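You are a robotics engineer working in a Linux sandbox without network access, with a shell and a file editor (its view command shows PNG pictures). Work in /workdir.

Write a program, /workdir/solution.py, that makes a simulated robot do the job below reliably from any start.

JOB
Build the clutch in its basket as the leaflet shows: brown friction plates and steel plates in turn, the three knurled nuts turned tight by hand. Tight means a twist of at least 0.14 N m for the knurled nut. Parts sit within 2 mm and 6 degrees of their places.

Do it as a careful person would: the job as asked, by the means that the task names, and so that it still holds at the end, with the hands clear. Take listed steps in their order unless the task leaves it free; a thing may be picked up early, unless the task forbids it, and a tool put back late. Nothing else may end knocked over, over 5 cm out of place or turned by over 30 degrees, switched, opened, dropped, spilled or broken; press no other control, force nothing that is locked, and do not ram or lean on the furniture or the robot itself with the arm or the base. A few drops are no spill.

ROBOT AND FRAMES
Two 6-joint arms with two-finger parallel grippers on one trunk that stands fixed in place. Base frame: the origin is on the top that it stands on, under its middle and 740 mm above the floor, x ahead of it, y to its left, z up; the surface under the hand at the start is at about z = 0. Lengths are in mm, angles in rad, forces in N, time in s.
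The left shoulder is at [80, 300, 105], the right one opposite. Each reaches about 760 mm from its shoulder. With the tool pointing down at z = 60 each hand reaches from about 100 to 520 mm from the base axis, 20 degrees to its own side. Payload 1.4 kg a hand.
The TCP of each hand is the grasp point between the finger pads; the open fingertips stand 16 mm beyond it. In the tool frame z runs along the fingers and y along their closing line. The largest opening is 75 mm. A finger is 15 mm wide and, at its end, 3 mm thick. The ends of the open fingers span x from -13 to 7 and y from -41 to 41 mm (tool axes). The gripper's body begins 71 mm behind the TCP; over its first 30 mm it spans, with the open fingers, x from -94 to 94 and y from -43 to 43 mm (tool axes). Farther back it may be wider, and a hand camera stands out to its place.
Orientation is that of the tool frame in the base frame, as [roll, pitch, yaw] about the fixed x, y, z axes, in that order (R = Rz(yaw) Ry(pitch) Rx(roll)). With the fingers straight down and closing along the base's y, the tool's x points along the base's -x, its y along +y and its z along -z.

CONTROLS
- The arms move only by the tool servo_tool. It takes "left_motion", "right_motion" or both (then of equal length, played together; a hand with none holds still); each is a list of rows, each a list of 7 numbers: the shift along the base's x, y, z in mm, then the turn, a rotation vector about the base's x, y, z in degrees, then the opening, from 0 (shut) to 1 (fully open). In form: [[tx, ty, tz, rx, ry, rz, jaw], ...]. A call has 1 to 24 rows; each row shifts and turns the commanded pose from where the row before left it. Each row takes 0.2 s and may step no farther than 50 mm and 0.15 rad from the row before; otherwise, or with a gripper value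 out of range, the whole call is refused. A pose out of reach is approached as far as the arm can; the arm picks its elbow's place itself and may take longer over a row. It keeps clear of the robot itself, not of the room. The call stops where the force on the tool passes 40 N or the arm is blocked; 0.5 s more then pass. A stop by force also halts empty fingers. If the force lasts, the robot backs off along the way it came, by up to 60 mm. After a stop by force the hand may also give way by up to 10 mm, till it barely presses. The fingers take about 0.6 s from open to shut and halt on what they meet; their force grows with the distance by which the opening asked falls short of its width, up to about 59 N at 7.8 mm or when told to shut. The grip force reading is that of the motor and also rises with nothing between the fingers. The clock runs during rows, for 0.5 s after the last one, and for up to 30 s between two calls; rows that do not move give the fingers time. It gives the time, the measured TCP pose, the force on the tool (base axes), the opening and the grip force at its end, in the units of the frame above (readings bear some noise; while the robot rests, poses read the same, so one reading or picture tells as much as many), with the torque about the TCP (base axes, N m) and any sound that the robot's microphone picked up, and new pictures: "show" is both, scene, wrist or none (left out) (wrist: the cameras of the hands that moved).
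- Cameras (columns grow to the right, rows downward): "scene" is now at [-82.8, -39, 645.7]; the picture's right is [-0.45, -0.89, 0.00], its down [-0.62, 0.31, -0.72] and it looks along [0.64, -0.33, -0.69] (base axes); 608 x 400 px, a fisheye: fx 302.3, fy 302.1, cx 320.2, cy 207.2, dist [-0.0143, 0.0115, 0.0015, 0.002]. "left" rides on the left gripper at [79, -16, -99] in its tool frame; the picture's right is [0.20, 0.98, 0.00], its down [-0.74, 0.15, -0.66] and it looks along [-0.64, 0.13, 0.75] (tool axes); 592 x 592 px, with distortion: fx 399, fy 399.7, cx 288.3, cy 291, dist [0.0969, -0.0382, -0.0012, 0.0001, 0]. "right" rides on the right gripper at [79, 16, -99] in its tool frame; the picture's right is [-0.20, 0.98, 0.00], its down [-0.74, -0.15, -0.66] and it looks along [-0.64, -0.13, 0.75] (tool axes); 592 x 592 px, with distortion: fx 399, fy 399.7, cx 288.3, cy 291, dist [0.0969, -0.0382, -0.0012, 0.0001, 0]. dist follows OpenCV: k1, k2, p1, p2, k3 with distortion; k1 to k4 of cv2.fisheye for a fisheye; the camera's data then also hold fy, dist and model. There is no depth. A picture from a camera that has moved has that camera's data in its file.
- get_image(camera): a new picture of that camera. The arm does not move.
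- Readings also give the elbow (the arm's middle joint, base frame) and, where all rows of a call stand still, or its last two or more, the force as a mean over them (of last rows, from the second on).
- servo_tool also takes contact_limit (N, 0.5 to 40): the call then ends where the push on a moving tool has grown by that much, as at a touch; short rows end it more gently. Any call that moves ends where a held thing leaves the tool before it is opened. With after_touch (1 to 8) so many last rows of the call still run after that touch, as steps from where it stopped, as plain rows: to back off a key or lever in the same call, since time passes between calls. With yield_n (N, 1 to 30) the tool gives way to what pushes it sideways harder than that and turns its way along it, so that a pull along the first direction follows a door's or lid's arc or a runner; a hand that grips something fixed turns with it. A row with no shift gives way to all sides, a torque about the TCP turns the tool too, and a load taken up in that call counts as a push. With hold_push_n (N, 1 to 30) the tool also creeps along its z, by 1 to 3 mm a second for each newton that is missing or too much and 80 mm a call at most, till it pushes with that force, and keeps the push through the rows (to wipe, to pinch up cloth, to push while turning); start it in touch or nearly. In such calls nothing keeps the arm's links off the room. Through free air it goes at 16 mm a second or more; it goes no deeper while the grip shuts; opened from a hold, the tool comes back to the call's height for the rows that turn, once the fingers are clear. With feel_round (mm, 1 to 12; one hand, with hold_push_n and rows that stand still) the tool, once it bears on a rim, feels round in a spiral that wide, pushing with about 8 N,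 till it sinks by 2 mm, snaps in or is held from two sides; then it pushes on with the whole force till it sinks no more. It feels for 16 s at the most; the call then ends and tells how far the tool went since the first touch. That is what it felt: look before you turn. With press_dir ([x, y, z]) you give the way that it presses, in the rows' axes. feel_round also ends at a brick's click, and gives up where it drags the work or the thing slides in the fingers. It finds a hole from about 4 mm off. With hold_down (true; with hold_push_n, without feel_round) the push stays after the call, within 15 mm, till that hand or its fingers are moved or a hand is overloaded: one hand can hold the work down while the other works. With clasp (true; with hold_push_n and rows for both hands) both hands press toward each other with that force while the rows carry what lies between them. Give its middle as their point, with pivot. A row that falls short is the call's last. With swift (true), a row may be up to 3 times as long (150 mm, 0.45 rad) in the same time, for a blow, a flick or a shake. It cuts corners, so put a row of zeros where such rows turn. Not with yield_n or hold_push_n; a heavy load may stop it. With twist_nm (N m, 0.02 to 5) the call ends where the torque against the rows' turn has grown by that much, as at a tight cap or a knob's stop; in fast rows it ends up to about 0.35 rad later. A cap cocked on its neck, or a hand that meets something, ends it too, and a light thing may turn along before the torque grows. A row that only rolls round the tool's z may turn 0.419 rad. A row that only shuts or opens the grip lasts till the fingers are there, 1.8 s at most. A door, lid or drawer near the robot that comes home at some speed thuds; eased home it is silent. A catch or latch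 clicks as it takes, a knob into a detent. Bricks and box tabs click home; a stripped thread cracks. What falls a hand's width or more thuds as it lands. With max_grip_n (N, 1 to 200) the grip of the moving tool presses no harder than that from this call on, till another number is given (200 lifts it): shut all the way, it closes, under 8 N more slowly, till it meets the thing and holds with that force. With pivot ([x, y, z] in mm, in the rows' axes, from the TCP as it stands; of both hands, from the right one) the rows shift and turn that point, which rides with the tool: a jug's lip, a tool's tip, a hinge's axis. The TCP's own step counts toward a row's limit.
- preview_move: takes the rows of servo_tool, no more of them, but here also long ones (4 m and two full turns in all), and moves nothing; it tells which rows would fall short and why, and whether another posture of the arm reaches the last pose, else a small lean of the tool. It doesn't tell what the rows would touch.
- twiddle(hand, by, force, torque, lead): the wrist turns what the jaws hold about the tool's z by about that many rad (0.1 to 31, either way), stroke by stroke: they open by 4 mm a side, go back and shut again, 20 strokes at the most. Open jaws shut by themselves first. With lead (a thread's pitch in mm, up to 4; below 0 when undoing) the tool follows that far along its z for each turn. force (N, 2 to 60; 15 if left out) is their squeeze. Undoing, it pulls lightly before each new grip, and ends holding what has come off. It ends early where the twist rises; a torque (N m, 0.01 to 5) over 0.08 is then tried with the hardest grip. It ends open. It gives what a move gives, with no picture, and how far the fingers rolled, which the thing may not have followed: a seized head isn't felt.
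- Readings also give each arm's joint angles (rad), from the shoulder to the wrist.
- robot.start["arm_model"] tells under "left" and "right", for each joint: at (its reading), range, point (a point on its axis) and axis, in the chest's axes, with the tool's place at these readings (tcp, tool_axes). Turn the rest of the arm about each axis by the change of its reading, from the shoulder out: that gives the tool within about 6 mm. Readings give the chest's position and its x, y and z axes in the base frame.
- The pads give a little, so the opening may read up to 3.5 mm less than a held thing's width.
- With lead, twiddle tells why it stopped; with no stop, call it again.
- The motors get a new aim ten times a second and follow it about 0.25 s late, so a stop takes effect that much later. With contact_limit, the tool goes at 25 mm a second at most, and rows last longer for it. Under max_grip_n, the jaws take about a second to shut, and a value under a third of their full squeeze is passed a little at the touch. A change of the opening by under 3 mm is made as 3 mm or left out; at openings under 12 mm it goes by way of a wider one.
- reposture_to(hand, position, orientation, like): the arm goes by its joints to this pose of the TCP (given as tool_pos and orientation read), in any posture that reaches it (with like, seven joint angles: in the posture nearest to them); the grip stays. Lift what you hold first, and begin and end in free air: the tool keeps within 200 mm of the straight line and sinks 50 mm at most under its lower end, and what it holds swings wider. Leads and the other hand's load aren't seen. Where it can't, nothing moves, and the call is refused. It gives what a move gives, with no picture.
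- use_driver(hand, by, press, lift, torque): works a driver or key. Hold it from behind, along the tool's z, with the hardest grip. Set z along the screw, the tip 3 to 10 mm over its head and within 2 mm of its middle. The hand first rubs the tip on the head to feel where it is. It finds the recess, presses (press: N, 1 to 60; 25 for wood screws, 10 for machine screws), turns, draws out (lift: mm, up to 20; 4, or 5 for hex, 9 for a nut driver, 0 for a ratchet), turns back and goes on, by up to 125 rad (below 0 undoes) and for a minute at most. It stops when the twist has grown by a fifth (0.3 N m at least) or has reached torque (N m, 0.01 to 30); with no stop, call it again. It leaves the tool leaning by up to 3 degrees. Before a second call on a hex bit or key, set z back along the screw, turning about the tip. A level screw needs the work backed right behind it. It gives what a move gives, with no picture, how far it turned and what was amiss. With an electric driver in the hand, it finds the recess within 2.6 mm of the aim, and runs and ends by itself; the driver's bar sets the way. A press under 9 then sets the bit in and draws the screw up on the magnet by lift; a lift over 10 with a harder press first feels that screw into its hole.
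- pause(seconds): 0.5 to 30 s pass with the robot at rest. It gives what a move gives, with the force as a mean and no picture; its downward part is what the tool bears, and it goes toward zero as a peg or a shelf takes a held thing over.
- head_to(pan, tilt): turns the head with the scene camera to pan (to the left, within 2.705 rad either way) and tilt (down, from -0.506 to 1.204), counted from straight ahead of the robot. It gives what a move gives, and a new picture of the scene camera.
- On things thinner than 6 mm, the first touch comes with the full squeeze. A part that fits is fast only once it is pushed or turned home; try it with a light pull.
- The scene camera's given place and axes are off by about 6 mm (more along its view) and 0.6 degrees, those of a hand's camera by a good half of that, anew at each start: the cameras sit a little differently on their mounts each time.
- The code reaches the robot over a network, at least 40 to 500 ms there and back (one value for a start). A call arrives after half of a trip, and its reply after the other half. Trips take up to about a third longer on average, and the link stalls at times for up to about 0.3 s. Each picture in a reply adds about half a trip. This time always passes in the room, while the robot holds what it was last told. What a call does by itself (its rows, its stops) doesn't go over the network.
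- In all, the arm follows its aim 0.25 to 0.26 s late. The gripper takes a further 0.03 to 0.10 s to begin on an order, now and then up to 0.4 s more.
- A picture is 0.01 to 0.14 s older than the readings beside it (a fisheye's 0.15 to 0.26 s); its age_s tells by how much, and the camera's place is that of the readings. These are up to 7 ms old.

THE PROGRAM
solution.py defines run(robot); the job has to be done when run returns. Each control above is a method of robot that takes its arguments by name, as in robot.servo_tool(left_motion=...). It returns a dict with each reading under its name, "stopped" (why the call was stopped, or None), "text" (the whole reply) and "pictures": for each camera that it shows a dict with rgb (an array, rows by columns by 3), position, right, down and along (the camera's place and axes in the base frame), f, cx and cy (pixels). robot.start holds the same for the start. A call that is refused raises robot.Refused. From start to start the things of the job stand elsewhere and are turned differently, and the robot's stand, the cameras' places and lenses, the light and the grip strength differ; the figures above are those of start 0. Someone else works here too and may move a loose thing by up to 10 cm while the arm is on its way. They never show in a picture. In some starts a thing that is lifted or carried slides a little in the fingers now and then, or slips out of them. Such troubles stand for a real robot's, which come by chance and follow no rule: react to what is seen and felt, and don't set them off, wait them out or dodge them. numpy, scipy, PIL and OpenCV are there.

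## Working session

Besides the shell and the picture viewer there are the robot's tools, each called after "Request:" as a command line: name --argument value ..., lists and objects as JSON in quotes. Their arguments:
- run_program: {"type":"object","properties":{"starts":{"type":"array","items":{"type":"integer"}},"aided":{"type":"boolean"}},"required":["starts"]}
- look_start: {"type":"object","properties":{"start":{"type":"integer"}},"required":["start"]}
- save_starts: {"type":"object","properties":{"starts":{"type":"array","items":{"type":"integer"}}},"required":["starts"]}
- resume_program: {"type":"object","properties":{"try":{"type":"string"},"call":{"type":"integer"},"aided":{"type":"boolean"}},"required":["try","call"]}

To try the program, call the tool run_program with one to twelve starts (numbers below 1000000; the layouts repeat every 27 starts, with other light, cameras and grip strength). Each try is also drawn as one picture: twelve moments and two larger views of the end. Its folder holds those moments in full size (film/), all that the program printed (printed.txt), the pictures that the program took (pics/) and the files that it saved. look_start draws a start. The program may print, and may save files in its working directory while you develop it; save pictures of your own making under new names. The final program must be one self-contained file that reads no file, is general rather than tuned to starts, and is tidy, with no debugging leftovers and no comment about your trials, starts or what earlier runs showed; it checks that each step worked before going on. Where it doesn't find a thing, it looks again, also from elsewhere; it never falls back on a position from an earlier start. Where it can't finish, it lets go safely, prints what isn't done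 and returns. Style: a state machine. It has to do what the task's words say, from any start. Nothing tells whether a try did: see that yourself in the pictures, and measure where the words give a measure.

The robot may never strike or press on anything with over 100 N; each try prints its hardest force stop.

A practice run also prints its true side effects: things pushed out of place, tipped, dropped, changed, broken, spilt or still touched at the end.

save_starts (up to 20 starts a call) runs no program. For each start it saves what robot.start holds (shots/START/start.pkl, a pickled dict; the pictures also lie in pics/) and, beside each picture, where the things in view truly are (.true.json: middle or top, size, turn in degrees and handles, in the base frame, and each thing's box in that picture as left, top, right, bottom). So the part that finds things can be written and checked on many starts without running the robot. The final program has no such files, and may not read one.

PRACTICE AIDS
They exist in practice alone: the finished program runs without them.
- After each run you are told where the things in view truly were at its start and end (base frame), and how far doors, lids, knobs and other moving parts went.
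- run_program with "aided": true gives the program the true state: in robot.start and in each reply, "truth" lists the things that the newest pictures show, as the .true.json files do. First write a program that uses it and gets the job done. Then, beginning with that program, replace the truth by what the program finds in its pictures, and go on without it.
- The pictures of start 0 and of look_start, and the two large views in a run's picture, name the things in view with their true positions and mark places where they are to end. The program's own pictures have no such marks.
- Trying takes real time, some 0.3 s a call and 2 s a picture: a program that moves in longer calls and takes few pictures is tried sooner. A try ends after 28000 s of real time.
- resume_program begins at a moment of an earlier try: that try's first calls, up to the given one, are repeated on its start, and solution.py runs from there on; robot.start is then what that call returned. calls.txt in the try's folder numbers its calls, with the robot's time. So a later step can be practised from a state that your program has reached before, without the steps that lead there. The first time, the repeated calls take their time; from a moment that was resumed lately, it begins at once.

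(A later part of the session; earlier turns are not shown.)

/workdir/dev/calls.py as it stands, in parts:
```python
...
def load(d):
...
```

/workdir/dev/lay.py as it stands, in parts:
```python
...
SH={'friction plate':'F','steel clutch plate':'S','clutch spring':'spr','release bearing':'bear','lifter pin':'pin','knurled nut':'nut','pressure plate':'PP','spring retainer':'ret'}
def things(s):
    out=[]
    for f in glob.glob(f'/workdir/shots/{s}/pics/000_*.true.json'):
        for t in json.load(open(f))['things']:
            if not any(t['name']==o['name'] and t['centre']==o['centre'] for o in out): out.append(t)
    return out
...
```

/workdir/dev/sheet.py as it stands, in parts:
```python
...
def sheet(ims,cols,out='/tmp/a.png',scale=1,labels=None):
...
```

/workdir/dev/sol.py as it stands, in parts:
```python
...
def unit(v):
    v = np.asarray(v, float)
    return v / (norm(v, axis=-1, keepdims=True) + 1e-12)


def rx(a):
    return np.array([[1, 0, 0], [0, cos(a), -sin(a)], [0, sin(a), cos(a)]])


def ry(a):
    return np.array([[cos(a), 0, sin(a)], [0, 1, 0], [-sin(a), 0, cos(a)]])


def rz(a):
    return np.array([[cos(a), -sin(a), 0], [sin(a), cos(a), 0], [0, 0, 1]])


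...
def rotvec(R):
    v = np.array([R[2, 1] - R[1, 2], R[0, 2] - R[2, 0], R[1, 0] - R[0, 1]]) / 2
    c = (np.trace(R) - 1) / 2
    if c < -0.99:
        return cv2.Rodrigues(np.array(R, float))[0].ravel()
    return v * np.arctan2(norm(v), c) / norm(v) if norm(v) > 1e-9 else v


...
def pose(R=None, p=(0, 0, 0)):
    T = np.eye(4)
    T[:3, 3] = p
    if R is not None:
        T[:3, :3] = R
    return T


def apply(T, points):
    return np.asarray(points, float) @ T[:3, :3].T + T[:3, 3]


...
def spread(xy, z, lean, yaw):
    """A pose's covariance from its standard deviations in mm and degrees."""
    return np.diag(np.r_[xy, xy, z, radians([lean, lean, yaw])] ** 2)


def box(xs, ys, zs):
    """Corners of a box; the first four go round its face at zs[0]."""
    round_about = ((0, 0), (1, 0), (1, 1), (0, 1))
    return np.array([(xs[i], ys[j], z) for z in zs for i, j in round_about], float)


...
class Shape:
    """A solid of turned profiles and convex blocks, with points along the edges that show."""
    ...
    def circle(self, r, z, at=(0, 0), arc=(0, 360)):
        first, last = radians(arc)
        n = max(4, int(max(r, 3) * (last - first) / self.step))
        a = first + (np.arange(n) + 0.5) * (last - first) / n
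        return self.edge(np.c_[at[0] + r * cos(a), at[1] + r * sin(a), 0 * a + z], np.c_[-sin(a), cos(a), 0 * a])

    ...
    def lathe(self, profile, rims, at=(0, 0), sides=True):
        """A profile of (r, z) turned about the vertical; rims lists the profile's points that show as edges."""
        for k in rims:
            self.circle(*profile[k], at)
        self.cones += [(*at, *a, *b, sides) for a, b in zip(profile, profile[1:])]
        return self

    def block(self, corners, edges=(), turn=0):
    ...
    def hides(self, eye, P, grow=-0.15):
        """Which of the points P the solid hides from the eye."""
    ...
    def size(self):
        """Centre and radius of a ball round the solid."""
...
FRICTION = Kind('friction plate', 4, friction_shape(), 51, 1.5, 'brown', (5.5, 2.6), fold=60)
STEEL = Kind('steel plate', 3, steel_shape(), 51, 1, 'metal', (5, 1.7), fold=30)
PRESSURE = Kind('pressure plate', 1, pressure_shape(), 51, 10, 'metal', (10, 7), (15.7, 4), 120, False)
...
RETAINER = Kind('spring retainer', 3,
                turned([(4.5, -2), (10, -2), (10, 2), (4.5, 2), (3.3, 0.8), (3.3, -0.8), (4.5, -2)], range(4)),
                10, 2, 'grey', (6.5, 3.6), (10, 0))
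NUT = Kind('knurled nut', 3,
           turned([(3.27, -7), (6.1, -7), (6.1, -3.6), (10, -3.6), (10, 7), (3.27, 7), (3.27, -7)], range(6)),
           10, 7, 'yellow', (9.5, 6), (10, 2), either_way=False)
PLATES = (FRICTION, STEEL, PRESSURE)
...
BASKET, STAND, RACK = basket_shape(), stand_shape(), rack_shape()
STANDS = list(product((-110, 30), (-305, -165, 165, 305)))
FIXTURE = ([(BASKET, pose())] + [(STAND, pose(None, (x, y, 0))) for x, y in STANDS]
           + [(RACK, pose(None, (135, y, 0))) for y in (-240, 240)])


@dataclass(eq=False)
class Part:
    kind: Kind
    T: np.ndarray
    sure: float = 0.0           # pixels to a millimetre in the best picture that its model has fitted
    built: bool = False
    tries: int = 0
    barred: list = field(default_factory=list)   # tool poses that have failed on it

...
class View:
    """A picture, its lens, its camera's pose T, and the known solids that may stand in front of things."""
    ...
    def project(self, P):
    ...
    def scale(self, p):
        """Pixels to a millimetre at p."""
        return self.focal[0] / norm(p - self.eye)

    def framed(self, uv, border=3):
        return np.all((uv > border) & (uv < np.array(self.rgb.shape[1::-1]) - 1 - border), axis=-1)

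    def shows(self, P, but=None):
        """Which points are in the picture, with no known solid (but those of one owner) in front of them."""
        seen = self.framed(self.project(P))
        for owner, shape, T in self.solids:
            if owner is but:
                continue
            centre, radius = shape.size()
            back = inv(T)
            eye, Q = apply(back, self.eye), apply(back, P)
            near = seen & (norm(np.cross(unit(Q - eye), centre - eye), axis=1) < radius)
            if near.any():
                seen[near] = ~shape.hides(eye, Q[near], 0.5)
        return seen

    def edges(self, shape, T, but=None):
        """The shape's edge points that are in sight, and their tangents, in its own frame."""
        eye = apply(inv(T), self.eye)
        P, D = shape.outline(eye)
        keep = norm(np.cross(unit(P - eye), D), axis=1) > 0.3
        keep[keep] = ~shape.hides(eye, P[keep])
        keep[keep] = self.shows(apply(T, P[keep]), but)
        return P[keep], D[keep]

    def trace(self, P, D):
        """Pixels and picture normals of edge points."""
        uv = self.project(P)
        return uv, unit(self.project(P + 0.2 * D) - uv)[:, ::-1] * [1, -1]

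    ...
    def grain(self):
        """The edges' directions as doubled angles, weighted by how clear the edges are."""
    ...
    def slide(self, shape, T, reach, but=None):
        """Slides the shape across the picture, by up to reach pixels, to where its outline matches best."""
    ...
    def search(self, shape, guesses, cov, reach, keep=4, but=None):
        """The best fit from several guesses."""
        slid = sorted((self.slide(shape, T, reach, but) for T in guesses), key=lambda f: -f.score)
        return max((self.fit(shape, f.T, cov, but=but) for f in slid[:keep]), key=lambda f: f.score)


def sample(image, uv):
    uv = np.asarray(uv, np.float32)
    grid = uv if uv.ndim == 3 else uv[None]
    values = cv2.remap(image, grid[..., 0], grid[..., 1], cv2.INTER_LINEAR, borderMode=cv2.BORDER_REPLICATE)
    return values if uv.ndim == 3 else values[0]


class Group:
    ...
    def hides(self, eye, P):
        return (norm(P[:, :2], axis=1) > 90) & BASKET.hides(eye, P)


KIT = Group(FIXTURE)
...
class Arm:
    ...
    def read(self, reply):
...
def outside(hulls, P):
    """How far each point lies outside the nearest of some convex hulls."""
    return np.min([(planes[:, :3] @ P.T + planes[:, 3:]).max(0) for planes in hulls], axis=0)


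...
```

View /tmp/a.png

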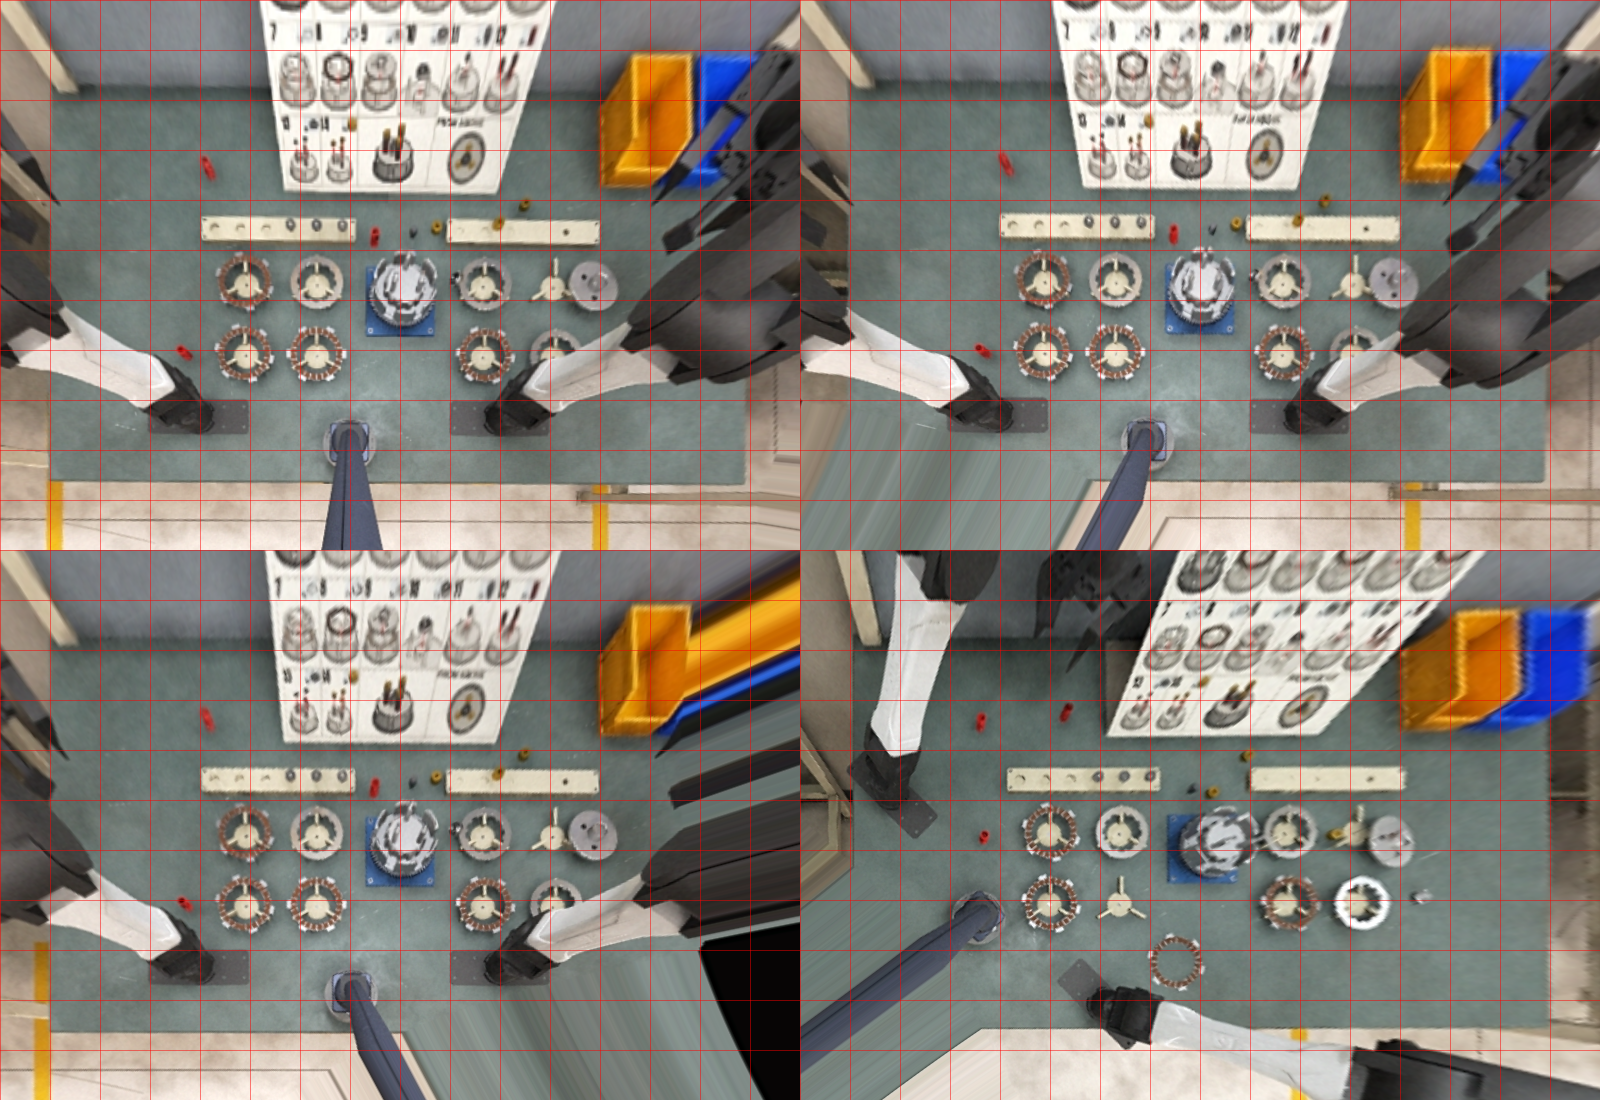

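```bash
cd /workdir
cat > /tmp/t.py <<'E'
import sys;sys.path.insert(0,'/workdir/dev')
from sol import *;from sheet import *;import pickle
np.set_printoptions(precision=2,suppress=True,linewidth=200)
def chroma(rgb,s=1.3):
    g=np.log(cv2.GaussianBlur(rgb.astype(np.float32),(0,0),s)+6)
    return np.dstack([g[...,0]-g[...,1],g[...,2]-g[...,1],g[...,1]])
ims=[];ims2=[];ims3=[]
for s,c in((1,'right'),(9,'right'),(22,'right'),(6,'scene')):
    d=pickle.load(open(f'/workdir/shots/{s}/start.pkl','rb'));v=View(d['pictures'][c]);C=chroma(v.rgb,1.3 if c!='scene' else .8)
    S=C[:330].reshape(-1,3);S=S[(S[:,2]>4.2)&(S[:,0]+S[:,1]<-.08)&(S[:,0]>-.4)&(S[:,1]>-.2)];t=np.median(S,0);print(t)
    D=C-t
    ims.append(v.rgb[:400,70:530]);ims2.append(np.clip(np.dstack([128+D[...,0]*500,128+0*D[...,0],128+D[...,1]*500]),0,255).astype(np.uint8)[:400,70:530])
sheet(ims+ims2,4)
E
python /tmp/t.py
```

```text
[-0.09 -0.06  4.88]
[-0.11 -0.05  4.77]
[-0.05 -0.07  5.11]
[-0.03 -0.08  4.82]
```

View /tmp/a.png

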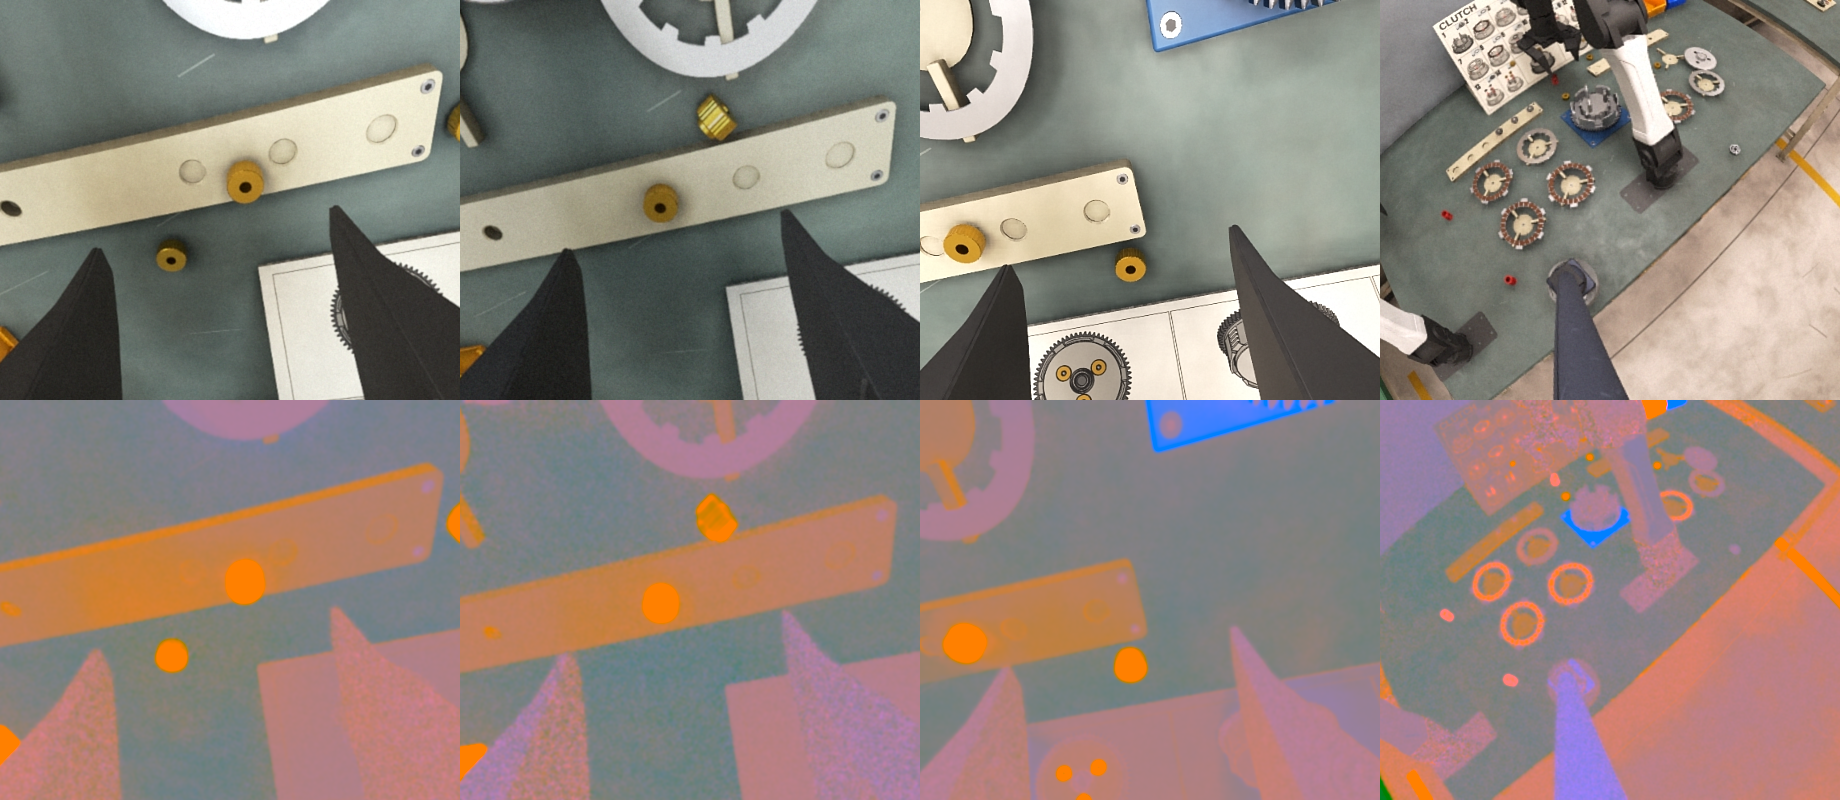

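```bash
cd /workdir; python - <<'E'
import sys;sys.path.insert(0,'/workdir/dev')
from lay import *
seen=set()
for s in range(27):
    T=things(s);b=[t for t in T if 'basket' in t['name']]
    if not b: continue
    b=b[0];a=np.radians(b['yaw']+90);R=np.array([[np.cos(a),np.sin(a)],[-np.sin(a),np.cos(a)]])
    for t in T:
        k=R@(np.array(t['centre'][:2])-b['centre'][:2])
        if 105<k[0]<165 and 85<abs(k[1])<395 and t['name']!='leaflet': seen.add((SH.get(t['name']),round(k[0]),round(k[1]),t['centre'][2],t['tilt']))
print(sorted(seen))
E
python - <<'E'
s=open('/workdir/src/b_shapes.py').read()
s=s.replace('''           + [(RACK, pose(None, (135, y, 0))) for y in (-240, 240)])
''','''           + [(RACK, pose(None, (135, y, 0))) for y in (-240, 240)])
POCKETS = {NUT: [(135, -y, 10) for y in (115, 165, 215)], RETAINER: [(135, y, 20) for y in (115, 165, 215)]}

# The bench that the fixture is screwed to, and what stands on it.
BENCH = np.array([(-360, -700), (420, 700)])
WALL = Shape().block(box((415, 440), (-760, 760), (0, 500)))
BINS = Shape().block(box((226, 405), (-625, -398), (0, 78)))
LEAFLET = Shape(5).block([(x, y, z) for x, z in ((0, 0), (134, 265), (193, 0)) for y in (-210, 210)], [(0, 1, 3, 2, 0)])
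POLE = Shape().lathe([(52, 0), (52, 12), (32, 12), (32, 620), (0, 620)], ())
ARM_PLATE = Shape().block(box((-38, 38), (-104, 104), (0, 5)))
''')
open('/workdir/src/b_shapes.py','w').write(s)
E
cat > src/f_find.py <<'E'

# ---------------------------------------------------------------- finding things

RING = Shape(3).circle(51, 0)
AXES = [rz(radians(a)) @ ry(radians(t)) for t, step in ((25, 60), (48, 36), (70, 30), (90, 24), (115, 36))
        for a in range(0, 360, step)]


def on_bench(P, margin=0):
    return np.all((P[..., :2] > BENCH[0] + margin) & (P[..., :2] < BENCH[1] - margin), axis=-1)


def plan_grid(low, high, step, z):
    X, Y = np.meshgrid(np.arange(low[0], high[0], step), np.arange(low[1], high[1], step))
    return np.dstack([X, Y, 0 * X + z])


def tints(view, table_points=None):
    """Redness, blueness and brightness of each pixel as logarithms, counted from those of the table."""
    if 'tints' not in view.cache:
        g = np.log(cv2.GaussianBlur(view.rgb.astype(np.float32), (0, 0), 0.7 if view.fisheye else 1.2) + 6)
        tint = np.dstack([g[..., 0] - g[..., 1], g[..., 2] - g[..., 1], g[..., 1]])
        if table_points is None:
            table_points = view.ground(plan_grid((4, 4), view.rgb.shape[1::-1], 8, 0)[..., :2].reshape(-1, 2), 0)
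            table_points = table_points[on_bench(table_points)]
            table_points = table_points[view.shows(table_points)]
        values = sample(tint, view.project(table_points)) if len(table_points) else tint[::8, ::8].reshape(-1, 3)
        values = values[(values[:, 2] > 3.9) & (np.abs(values[:, :2]).max(1) < 0.45)]
        table = [-0.1, -0.05, 4.8]
        if len(values) > 30:
            greenness = -values[:, 0] - values[:, 1]
            greenest = values[(greenness > np.percentile(greenness, 50)) & (values[:, 0] < np.percentile(values[:, 0], 60))]
            table = np.median(greenest if len(greenest) else values, 0)
        view.cache['tints'] = tint - np.float32(table)
    return view.cache['tints']


def coloured(tint, colour):
    red, blue, bright = np.moveaxis(tint, -1, 0)
    if colour == 'red':
        return (red > 0.45) & (red + 2 * blue > 0.35)
    if colour == 'yellow':
        return (blue < -0.6) & (red < -0.8 * blue) & (red > 0.1)
    if colour == 'brown':
        return (red > 0.33) & (red > -0.9 * blue) & (red + 2 * blue < 0.35)
    if colour == 'cream':
        return (red > 0.07) & (red < 0.33) & (blue < -0.03) & (blue > -0.45) & (bright > 0.15)
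    if colour == 'blue':
        return (blue > 0.25) & (red < -0.2)
    if colour == 'table':
        return (np.abs(red + blue) < 0.13) & (np.abs(red) < 0.11) & (np.abs(bright) < 0.7)
    metal = (red + blue > 0.09) & (blue > -0.04) & (red > 0.02) & (red < 0.3) & (blue < 0.35)
    return metal | (bright < -1.25) if colour == 'metal' else metal & (bright < 0.25)


def find_fixture(view):
    """The fixture's pose in the base frame, from a picture of the scene camera."""
    step, half = 6, 70
    grid = plan_grid((-400, -950), (1050, 950), step, 10)
    uv = view.project(grid)
    ahead = plan_grid((80, -400), (500, 400), 10, 0).reshape(-1, 3)
    tint = sample(tints(view, ahead[view.framed(view.project(ahead))]), uv)
    picture = np.float32(np.dstack([coloured(tint, 'cream'), coloured(tint, 'blue')]) & view.framed(uv)[..., None])
    guesses = []
    for yaw in radians(np.arange(0, 360, 5)):
        P = plan_grid([-half * step] * 2, [half * step + 1] * 2, step, 0) @ rz(yaw)
        x, y = P[..., 0], np.abs(P[..., 1])
        rack = np.maximum(np.abs(x - 135) - 22, np.abs(y - 240) - 150)
        stand = np.min([norm(P[..., :2] - at, axis=-1) for at in STANDS], axis=0)
        cream = 1.0 * ((rack < 0) | (stand < 24)) - 0.8 * (((rack > 5) & (rack < 30)) | ((stand > 30) & (stand < 42)))
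        square = np.maximum(np.abs(x), y)
        blue = 3.0 * (square < 70) - 1.5 * ((square > 80) & (square < 110))
        _, score, _, (i, j) = cv2.minMaxLoc(cv2.matchTemplate(picture, np.float32(np.dstack([cream, blue])), cv2.TM_CCORR))
        guesses.append((score, pose(rz(yaw), grid[j + half, i + half] * [1, 1, 0])))
    fits = [view.fit(KIT, T, spread(15, 6, 0.7, 4), sigmas=(5, 4, 3, 2, 1.5, 1, 0.7))
            for _, T in sorted(guesses, key=lambda g: -g[0])[:2]]
    return max(fits, key=lambda f: f.score)


def find_leaflet(view):
    guesses = [pose(None, (222, y, 0)) for y in range(-120, 141, 12)]
    fits = [view.fit(LEAFLET, T, spread(15, 1, 0.5, 3), sigmas=(4, 2, 1)) for T in guesses]

    def contrast(fit):
        """Paper inside the outline, something darker outside."""
        heights = np.linspace(0.1, 0.9, 9)
        sides = [np.c_[134 * heights, 0 * heights + y, 265 * heights] for y in (-204, 204, -219, 219)]
        bright = [sample(tints(view), view.project(apply(fit.T, P)))[:, 2] for P in sides]
        return np.clip(np.r_[bright[0] - bright[2], bright[1] - bright[3]], -0.3, 0.3).mean()

    return max(fits, key=lambda f: f.score + 2 * contrast(f))


def agreement(view, shape, T, but=None):
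    """How well the picture's edges run along the shape's."""
    P, D = view.edges(shape, T, but)
    if len(P) < 8:
        return 0.0
    uv, n = view.trace(apply(T, P), D @ T[:3, :3].T)
    return (sample(view.grain(), uv) * np.c_[n[:, 0] ** 2 - n[:, 1] ** 2, 2 * n[:, 0] * n[:, 1]]).sum(1).mean()


def share(view, colour, P, but=None):
    """The share of the points P, as far as they show, that have a colour."""
    P = P[view.shows(P, but)]
    return coloured(sample(tints(view), view.project(P)), colour).mean() if len(P) else 0.0


def hoop(T, radius):
    a = np.linspace(0, 2 * pi, 61)[1:]
    return apply(T, np.c_[radius * cos(a), radius * sin(a), 0 * a])


def ring_places(view, z):
    """Where circles of a plate's size show at about the height z."""
    step = 2.0
    corners = view.ground(plan_grid((0, 0), view.rgb.shape[1::-1], 24, 0)[..., :2].reshape(-1, 2), z)
    corners = corners[on_bench(corners) & (norm(corners - view.eye, axis=1) < (1200 if view.fisheye else 520))]
    if len(corners) < 4:
        return []
    grid = plan_grid(corners.min(0) - 30, corners.max(0) + 30, step, z)
    uv = view.project(grid)
    flat = sample(cv2.GaussianBlur(view.soft, (0, 0), 0.3 if view.fisheye else 1.2), uv)
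    gx, gy = cv2.Sobel(flat, -1, 1, 0) / 8, cv2.Sobel(flat, -1, 0, 1) / 8
    xx, yy, xy = (gx * gx).sum(2), (gy * gy).sum(2), (gx * gy).sum(2)
    m = np.sqrt(xx + yy) + 1e-6
    weight = np.float32(view.framed(uv)) / ((m + 6) * m)
    X, Y = np.meshgrid(*[np.arange(-58, 59, step)] * 2)
    r = np.hypot(X, Y) + 1e-6
    band = np.exp(-0.5 * ((r - 51) / 1.6) ** 2)
    kernels = np.float32([X * X - Y * Y, 2 * X * Y] / r ** 2 * band / band.sum())
    match = sum(cv2.filter2D(image * weight, -1, kernel, borderType=cv2.BORDER_CONSTANT)
                for image, kernel in zip((xx - yy, 2 * xy), kernels))
    peaks = (match == cv2.dilate(match, np.ones((13, 13)))) & (match > 0.1)
    return list(grid[peaks][np.argsort(-match[peaks])][:14])


def plate_at(view, guesses, but=None):
    """The plate whose rim is near one of the guessed poses: its kind and its fit."""
    rim = max((view.fit(RING, T, spread(6, 8, 8, 1), sigmas=(5, 3, 2, 1), but=but) for T in guesses), key=lambda f: f.score)
    if rim.score < 0.3 or rim.count < 25:
        return None, rim
    if share(view, 'brown', hoop(rim.T, 45), but) > 0.25:
        kinds = [FRICTION]
    elif share(view, 'metal', hoop(rim.T, 45), but) > 0.3 or not view.fisheye:
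        kinds = [PRESSURE, STEEL] if share(view, 'metal', hoop(rim.T, 30), but) > 0.6 else [STEEL, PRESSURE]
    else:
        return None, rim
    found = []
    for kind in kinds[:1 if view.fisheye else 2]:
        middle = pose(None, (0, 0, 4 if kind is PRESSURE else -kind.half))
        levels = [rim.T, pose(None, rim.T[:3, 3])] + ([rim.T @ pose(None, (0, 0, 6))] if kind is PRESSURE else [])
        poses = [T @ middle @ pose(rz(radians(a))) for T in levels for a in np.arange(0, kind.fold, 6 if kind is PRESSURE else 4)]
        poses.sort(key=lambda T: -agreement(view, kind.shape, T, but))
        found += [(kind, view.fit(kind.shape, T, spread(5, 8, 6, 5), but=but)) for T in poses[:2]]
        if found[-1][1].score > 0.55:
            break
    return max(found, key=lambda f: f[1].score)


def blobs(view, colour):
    """Patches of a colour, of about a small part's size, that no known thing accounts for: middle pixel and mask."""
    mask = coloured(tints(view), colour)
    v, u = np.nonzero(mask[::2, ::2])
    if not len(u):
        return []
    ground = view.ground(2 * np.c_[u, v], 2)
    free = on_bench(ground) & (norm(ground - view.eye, axis=1) < (1200 if view.fisheye else 480))
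    plain = colour in ('grey', 'metal')
    dark = tints(view)[2 * v, 2 * u, 2] < -0.7
    for owner, shape, T in list(view.solids):
        # A small part may lie on the fixture or on a plate; there only a clear colour tells it from them.
        bears = owner is KIT or (isinstance(owner, Part) and owner.kind in PLATES)
        if not bears or (plain and shape not in (STAND, RACK)):
            test = free & ~dark if bears and shape is not BASKET else free
            free[np.flatnonzero(test)[view.behind(shape, T, ground[test], 2.0)]] = False
    keep = np.zeros(mask[::2, ::2].shape, np.uint8)
    keep[v[free], u[free]] = 1
    mask = np.uint8(mask) & np.kron(keep, np.ones((2, 2), np.uint8))[:mask.shape[0], :mask.shape[1]]
    if not view.fisheye:
        mask = cv2.morphologyEx(cv2.morphologyEx(mask, cv2.MORPH_CLOSE, np.ones((3, 3))), cv2.MORPH_OPEN, np.ones((5, 5)))
    count, labels, stats, middles = cv2.connectedComponentsWithStats(mask)
    found = []
    for k in range(1, count):
        area = stats[k, cv2.CC_STAT_AREA] / view.scale(view.ground(middles[k], 10)) ** 2
        if (110 if plain else 50) < area < 1500:
            found.append((middles[k], labels == k))
    return found


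def silhouette(view, kind, T):
    image = np.zeros(view.rgb.shape[:2], np.uint8)
    outline = cv2.convexHull(np.float32(view.project(apply(T, kind.shape.skin(2)))))
    return cv2.fillConvexPoly(image, np.int32(16 * outline), 1, shift=4) > 0


def resting(kind, R, level):
    """The height of the middle of a part that lies on a level with the turn R."""
    return level - (kind.shape.skin(2) @ R[2]).min()


def likeness(view, kind, fit, but=None):
    """The fit's score, cut down where the picture lacks the part's colour."""
    if fit.count < 30:
        return 0.0
    skin = apply(fit.T, kind.shape.skin(2) * [0.85, 0.85, 0.9])
    return fit.score * min(1.0, share(view, kind.colour, skin, but) / (0.75 if kind.colour in ('red', 'yellow') else 0.5))


def small_part_at(view, kinds, pixel, mask, supports):
    """The small part that a patch shows: its kind and its fit. supports(kind, p) lists what it could stand on."""
    def guess(kind, R, level):
        return pose(R, view.ground(pixel, resting(kind, R, level)))

    def rated(kind, fit):
        outline = silhouette(view, kind, fit.T)
        covered = (outline & mask).sum() / mask.sum()
        fit.score = likeness(view, kind, fit) * min(1.0, 0.35 + covered / 1.3)
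        return kind, fit

    reach = int(9 * view.scale(view.ground(pixel, 10))) + 2
    levels = {kind: [h for h in (0, 10, 12, 14, 20, 25, 45, 60, 66)
                     if any(abs(h - s) < 1 + h / 12 for s in supports(kind, guess(kind, np.eye(3), h)[:3, 3]))] or [0]
              for kind in kinds}
    found = [rated(kind, view.search(kind.shape, [guess(kind, R, level)], spread(5, 2, 2, 1), reach))
             for kind in kinds for level in levels[kind] for R in ([np.eye(3)] if kind.either_way else [np.eye(3), rx(pi)])]
    best = max(found, key=lambda f: f[1].score)
    if best[1].score < 0.56:
        for kind in kinds:
            turns = [R for R in AXES if R[2, 2] > -0.1 or not kind.either_way]
            slid = [view.slide(kind.shape, guess(kind, R, levels[kind][0]), reach) for R in turns]
            for fit in sorted(slid, key=lambda f: -f.score)[:5]:
                kind, fit = rated(kind, view.fit(kind.shape, fit.T, spread(5, 3, 15, 15), sigmas=(4, 3, 2.5, 1.5, 1, 0.7)))
                if fit.score - 0.03 > best[1].score:
                    best = kind, fit
    return best

E
python - <<'E'
s=open('/workdir/src/c_vision.py').read()
a=s.index("    def shows(");b=s.index("    def edges(")
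s=s[:a]+'''    def behind(self, shape, T, P, grow=0.5):
        """Which points a solid hides."""
        centre, radius = shape.size()
        back = inv(T)
        eye, Q = apply(back, self.eye), apply(back, P)
        rays = unit(Q - eye)
        hidden = (centre - eye) @ (centre - eye) - (rays @ (centre - eye)) ** 2 < (radius + grow) ** 2
        if hidden.any():
            hidden[hidden] = shape.hides(eye, Q[hidden], grow)
        return hidden

    def shows(self, P, but=None):
        """Which points are in the picture, with no known solid (but those of one owner) in front of them."""
        seen = self.framed(self.project(P))
        if not seen.any():
            return seen
        middle = P[seen].mean(0)
        line, width = middle - self.eye, norm(P[seen] - middle, axis=1).max()
        for owner, shape, T in self.solids:
            centre, radius = shape.size()
            offset = apply(T, centre) - self.eye
            apart = norm(offset - line * np.clip(offset @ line / (line @ line), 0, 1))
            if owner is not but and apart < radius + width:
                seen[seen] = ~self.behind(shape, T, P[seen])
        return seen

'''+s[b:]
open('/workdir/src/c_vision.py','w').write(s)
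E
cat src/[a-z]_*.py > dev/sol.py; cat > /tmp/t.py <<'E'
import sys;sys.path.insert(0,'/workdir/dev')
from sol import *;from sheet import *;import pickle,time;from lay import things
np.set_printoptions(precision=1,suppress=True,linewidth=200)
for s in range(0,27):
    d=pickle.load(open(f'/workdir/shots/{s}/start.pkl','rb'));v=View(d['pictures']['scene']);t=time.time();f=find_fixture(v);t1=time.time()-t
    v.T=inv(f.T)@v.T;l=find_leaflet(v);T=things(s);L=[apply(inv(f.T),t['centre'])[:2] for t in T if t['name']=='leaflet']
    print(s,'%.2f %d %.1fs %.1fs'%(f.score,f.count,t1,time.time()-t-t1),f.T[:3,3],np.degrees(rotvec(f.T[:3,:3])),'leaf %.2f'%l.score,l.T[:2,3],np.degrees(rotvec(l.T[:3,:3]))[2].round(1),*L)
E
python /tmp/t.py
```

```text
[('bear', 117, -171, 17.0, 0), ('nut', 114, -197, 19.0, 0), ('nut', 114, -163, 19.0, 0), ('nut', 119, -181, 19.0, 0), ('nut', 133, -191, 19.0, 0), ('nut', 135, -215, 17.0, 0), ('nut', 142, -187, 19.0, 0), ('nut', 143, -126, 19.0, 0), ('nut', 146, -224, 19.0, 0), ('nut', 153, -227, 19.0, 0)]
0 0.49 4437 1.1s 0.1s [ 286.4 -185.4    4.8] [ 0.4 -0.6  0.2] leaf 0.63 [222.5  40.4] 0.4 [322.1  26.3]
1 0.54 4432 1.0s 0.1s [285.5 -97.5   0.7] [ 0.3 -0.2 -0.2] leaf 0.71 [219.4  20. ] 0.3
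2 0.51 4415 1.1s 0.1s [ 292.6 -101.7   11.6] [-0.  -0.5  0.1] leaf 0.72 [227.9 -61.6] -0.6
3 0.49 4425 1.0s 0.1s [295.5 -96.5   9. ] [ 0.2 -0.4  0.3] leaf 0.72 [219.5  20.4] 0.1 [309.5  15.3]
4 0.49 4209 1.0s 0.1s [ 406.4 -224.9   -8. ] [ 0.3  0.9 45.2] leaf 0.73 [229.1  29. ] 1.1 [333.2  27.2]
5 0.52 4196 1.0s 0.1s [ 423.7 -220.3    3.2] [-0.2 -0.6 44.7] leaf 0.71 [218.8  21.3] -0.1
6 0.49 4300 1.1s 0.1s [ 296.5 -302.6    5.8] [-0.2 -0.6 -0.1] leaf 0.68 [227.2  -0.6] -1.6
7 0.55 4216 1.0s 0.1s [ 419.8 -219.    -1.3] [-0.1 -0.1 45.1] leaf 0.73 [227.6 -20.1] 0.7 [320.6 -18.7]
8 0.49 4419 1.1s 0.1s [ 288.6 -100.8   13.3] [ 0.4 -0.4  0. ] leaf 0.72 [230.  -20.6] 1.1
9 0.51 4456 1.0s 0.1s [ 294.2 -100.7    4.7] [-0.1 -1.1  0. ] leaf 0.70 [219.1  20. ] 0.1
10 0.54 4214 1.0s 0.1s [ 405.9 -219.6    8.7] [ 0.2  0.  44.8] leaf 0.71 [227.   19.5] 0.6 [330.1  14.7]
11 0.53 4449 1.1s 0.1s [295.2 -98.6  -2.9] [ 0.2 -0.2  0.1] leaf 0.71 [204.   30.3] -1.8
12 0.51 4438 1.0s 0.1s [294.2 -94.2   4.5] [ 0.5 -0.3 -0.3] leaf 0.73 [222.  65.] -2.0
13 0.47 4401 1.0s 0.1s [ 292.2 -142.8    0.5] [ 0.1 -0.1  0.1] leaf 0.67 [219.  20.] -0.3
14 0.49 4220 1.1s 0.1s [ 420.4 -225.6    9.9] [-0.3 -0.6 44.8] leaf 0.70 [223.8  12.3] -1.3 [321.4  17.1]
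15 0.50 4182 1.0s 0.1s [ 413.3 -218.3   11.1] [ 0.  -0.1 45.3] leaf 0.77 [226.   22.7] -2.0
16 0.55 4215 1.0s 0.1s [ 426.4 -216.1    0.4] [ 0.1 -0.5 45.4] leaf 0.73 [219.8  20.1] 1.5 [306.5  24.8]
17 0.52 4418 1.1s 0.1s [289.4 -99.7   4.3] [-0.1 -0.5  0.2] leaf 0.71 [219.4   8.1] -0.0 [313.7   6.7]
18 0.51 4401 1.1s 0.1s [ 295.6 -146.8    8.3] [-0.3 -0.6  0.8] leaf 0.69 [215.7  18.8] -0.7
19 0.50 4226 1.1s 0.1s [ 417.7 -230.2    2.5] [-0.1 -0.1 44.4] leaf 0.72 [222.3  26.2] 1.6
20 0.52 4405 1.1s 0.1s [ 297.5 -151.4    5.1] [-0.4 -0.6  0.2] leaf 0.67 [219.3  19.9] -0.1
21 0.53 4412 1.1s 0.1s [287.  -98.1   1. ] [ 0.4 -0.1 -0.3] leaf 0.71 [230.1  -1.7] 1.1
22 0.46 4429 1.1s 0.1s [ 285.4 -190.    -5.6] [ 0.6 -0.1 -0.3] leaf 0.57 [220.8 -19.4] -1.2 [321.1 -28.7]
23 0.50 4463 1.1s 0.1s [289.9 -94.3   2. ] [ 0.7 -0.1  0.2] leaf 0.72 [195.9  72.3] 0.6
24 0.53 4214 1.0s 0.1s [ 416.2 -217.     1.8] [-0.1 -0.4 45.3] leaf 0.71 [222.5  33.8] 0.1 [317.6  29.2]
25 0.51 4476 1.1s 0.1s [285.4 -96.8   0.4] [-0.1 -0.   0.3] leaf 0.71 [218.5  58.7] -2.2 [317.8  50.9]
26 0.51 4409 1.1s 0.1s [ 294.  -206.3   15.4] [-0.5 -0.8 -0.3] leaf 0.61 [227.  -35.8] -1.3
```

```bash
cd /workdir; ls; cat build.sh; wc -l src/* dev/*
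```

```text
build.sh
dev
pics
runs
shots
solution.py
src
start0
#!/bin/bash
# build.sh [dev main file]  -> solution.py
cd /workdir
cat src/[a-z]_*.py > /tmp/sol.py
if [ -n "$1" ]; then cat dev/logproxy.py "$1" >> /tmp/sol.py; fi
python -m py_compile /tmp/sol.py && cp /tmp/sol.py solution.py && cat src/[a-z]_*.py > dev/sol.py
    105 src/a_geometry.py
    259 src/b_shapes.py
    202 src/c_vision.py
    183 src/d_arm.py
    277 src/e_plan.py
    237 src/f_find.py
      0 dev/__pycache__
    124 dev/cal.pkl
     10 dev/calls.py
     30 dev/cam.py
     48 dev/exp1.py
     26 dev/exp2.py
     64 dev/exp_common.py
     36 dev/kin.py
     20 dev/kin0.py
     19 dev/lay.py
     26 dev/logproxy.py
      7 dev/ls.py
     35 dev/m_basket.py
     12 dev/m_cal.py
     14 dev/m_finger.py
     36 dev/m_plates.py
     37 dev/m_small.py
     28 dev/measure.py
     41 dev/p4.pkl
    144 dev/shape.py
     11 dev/sheet.py
   1263 dev/sol.py
   3294 totalwc: dev/__pycache__: Is a directory
```

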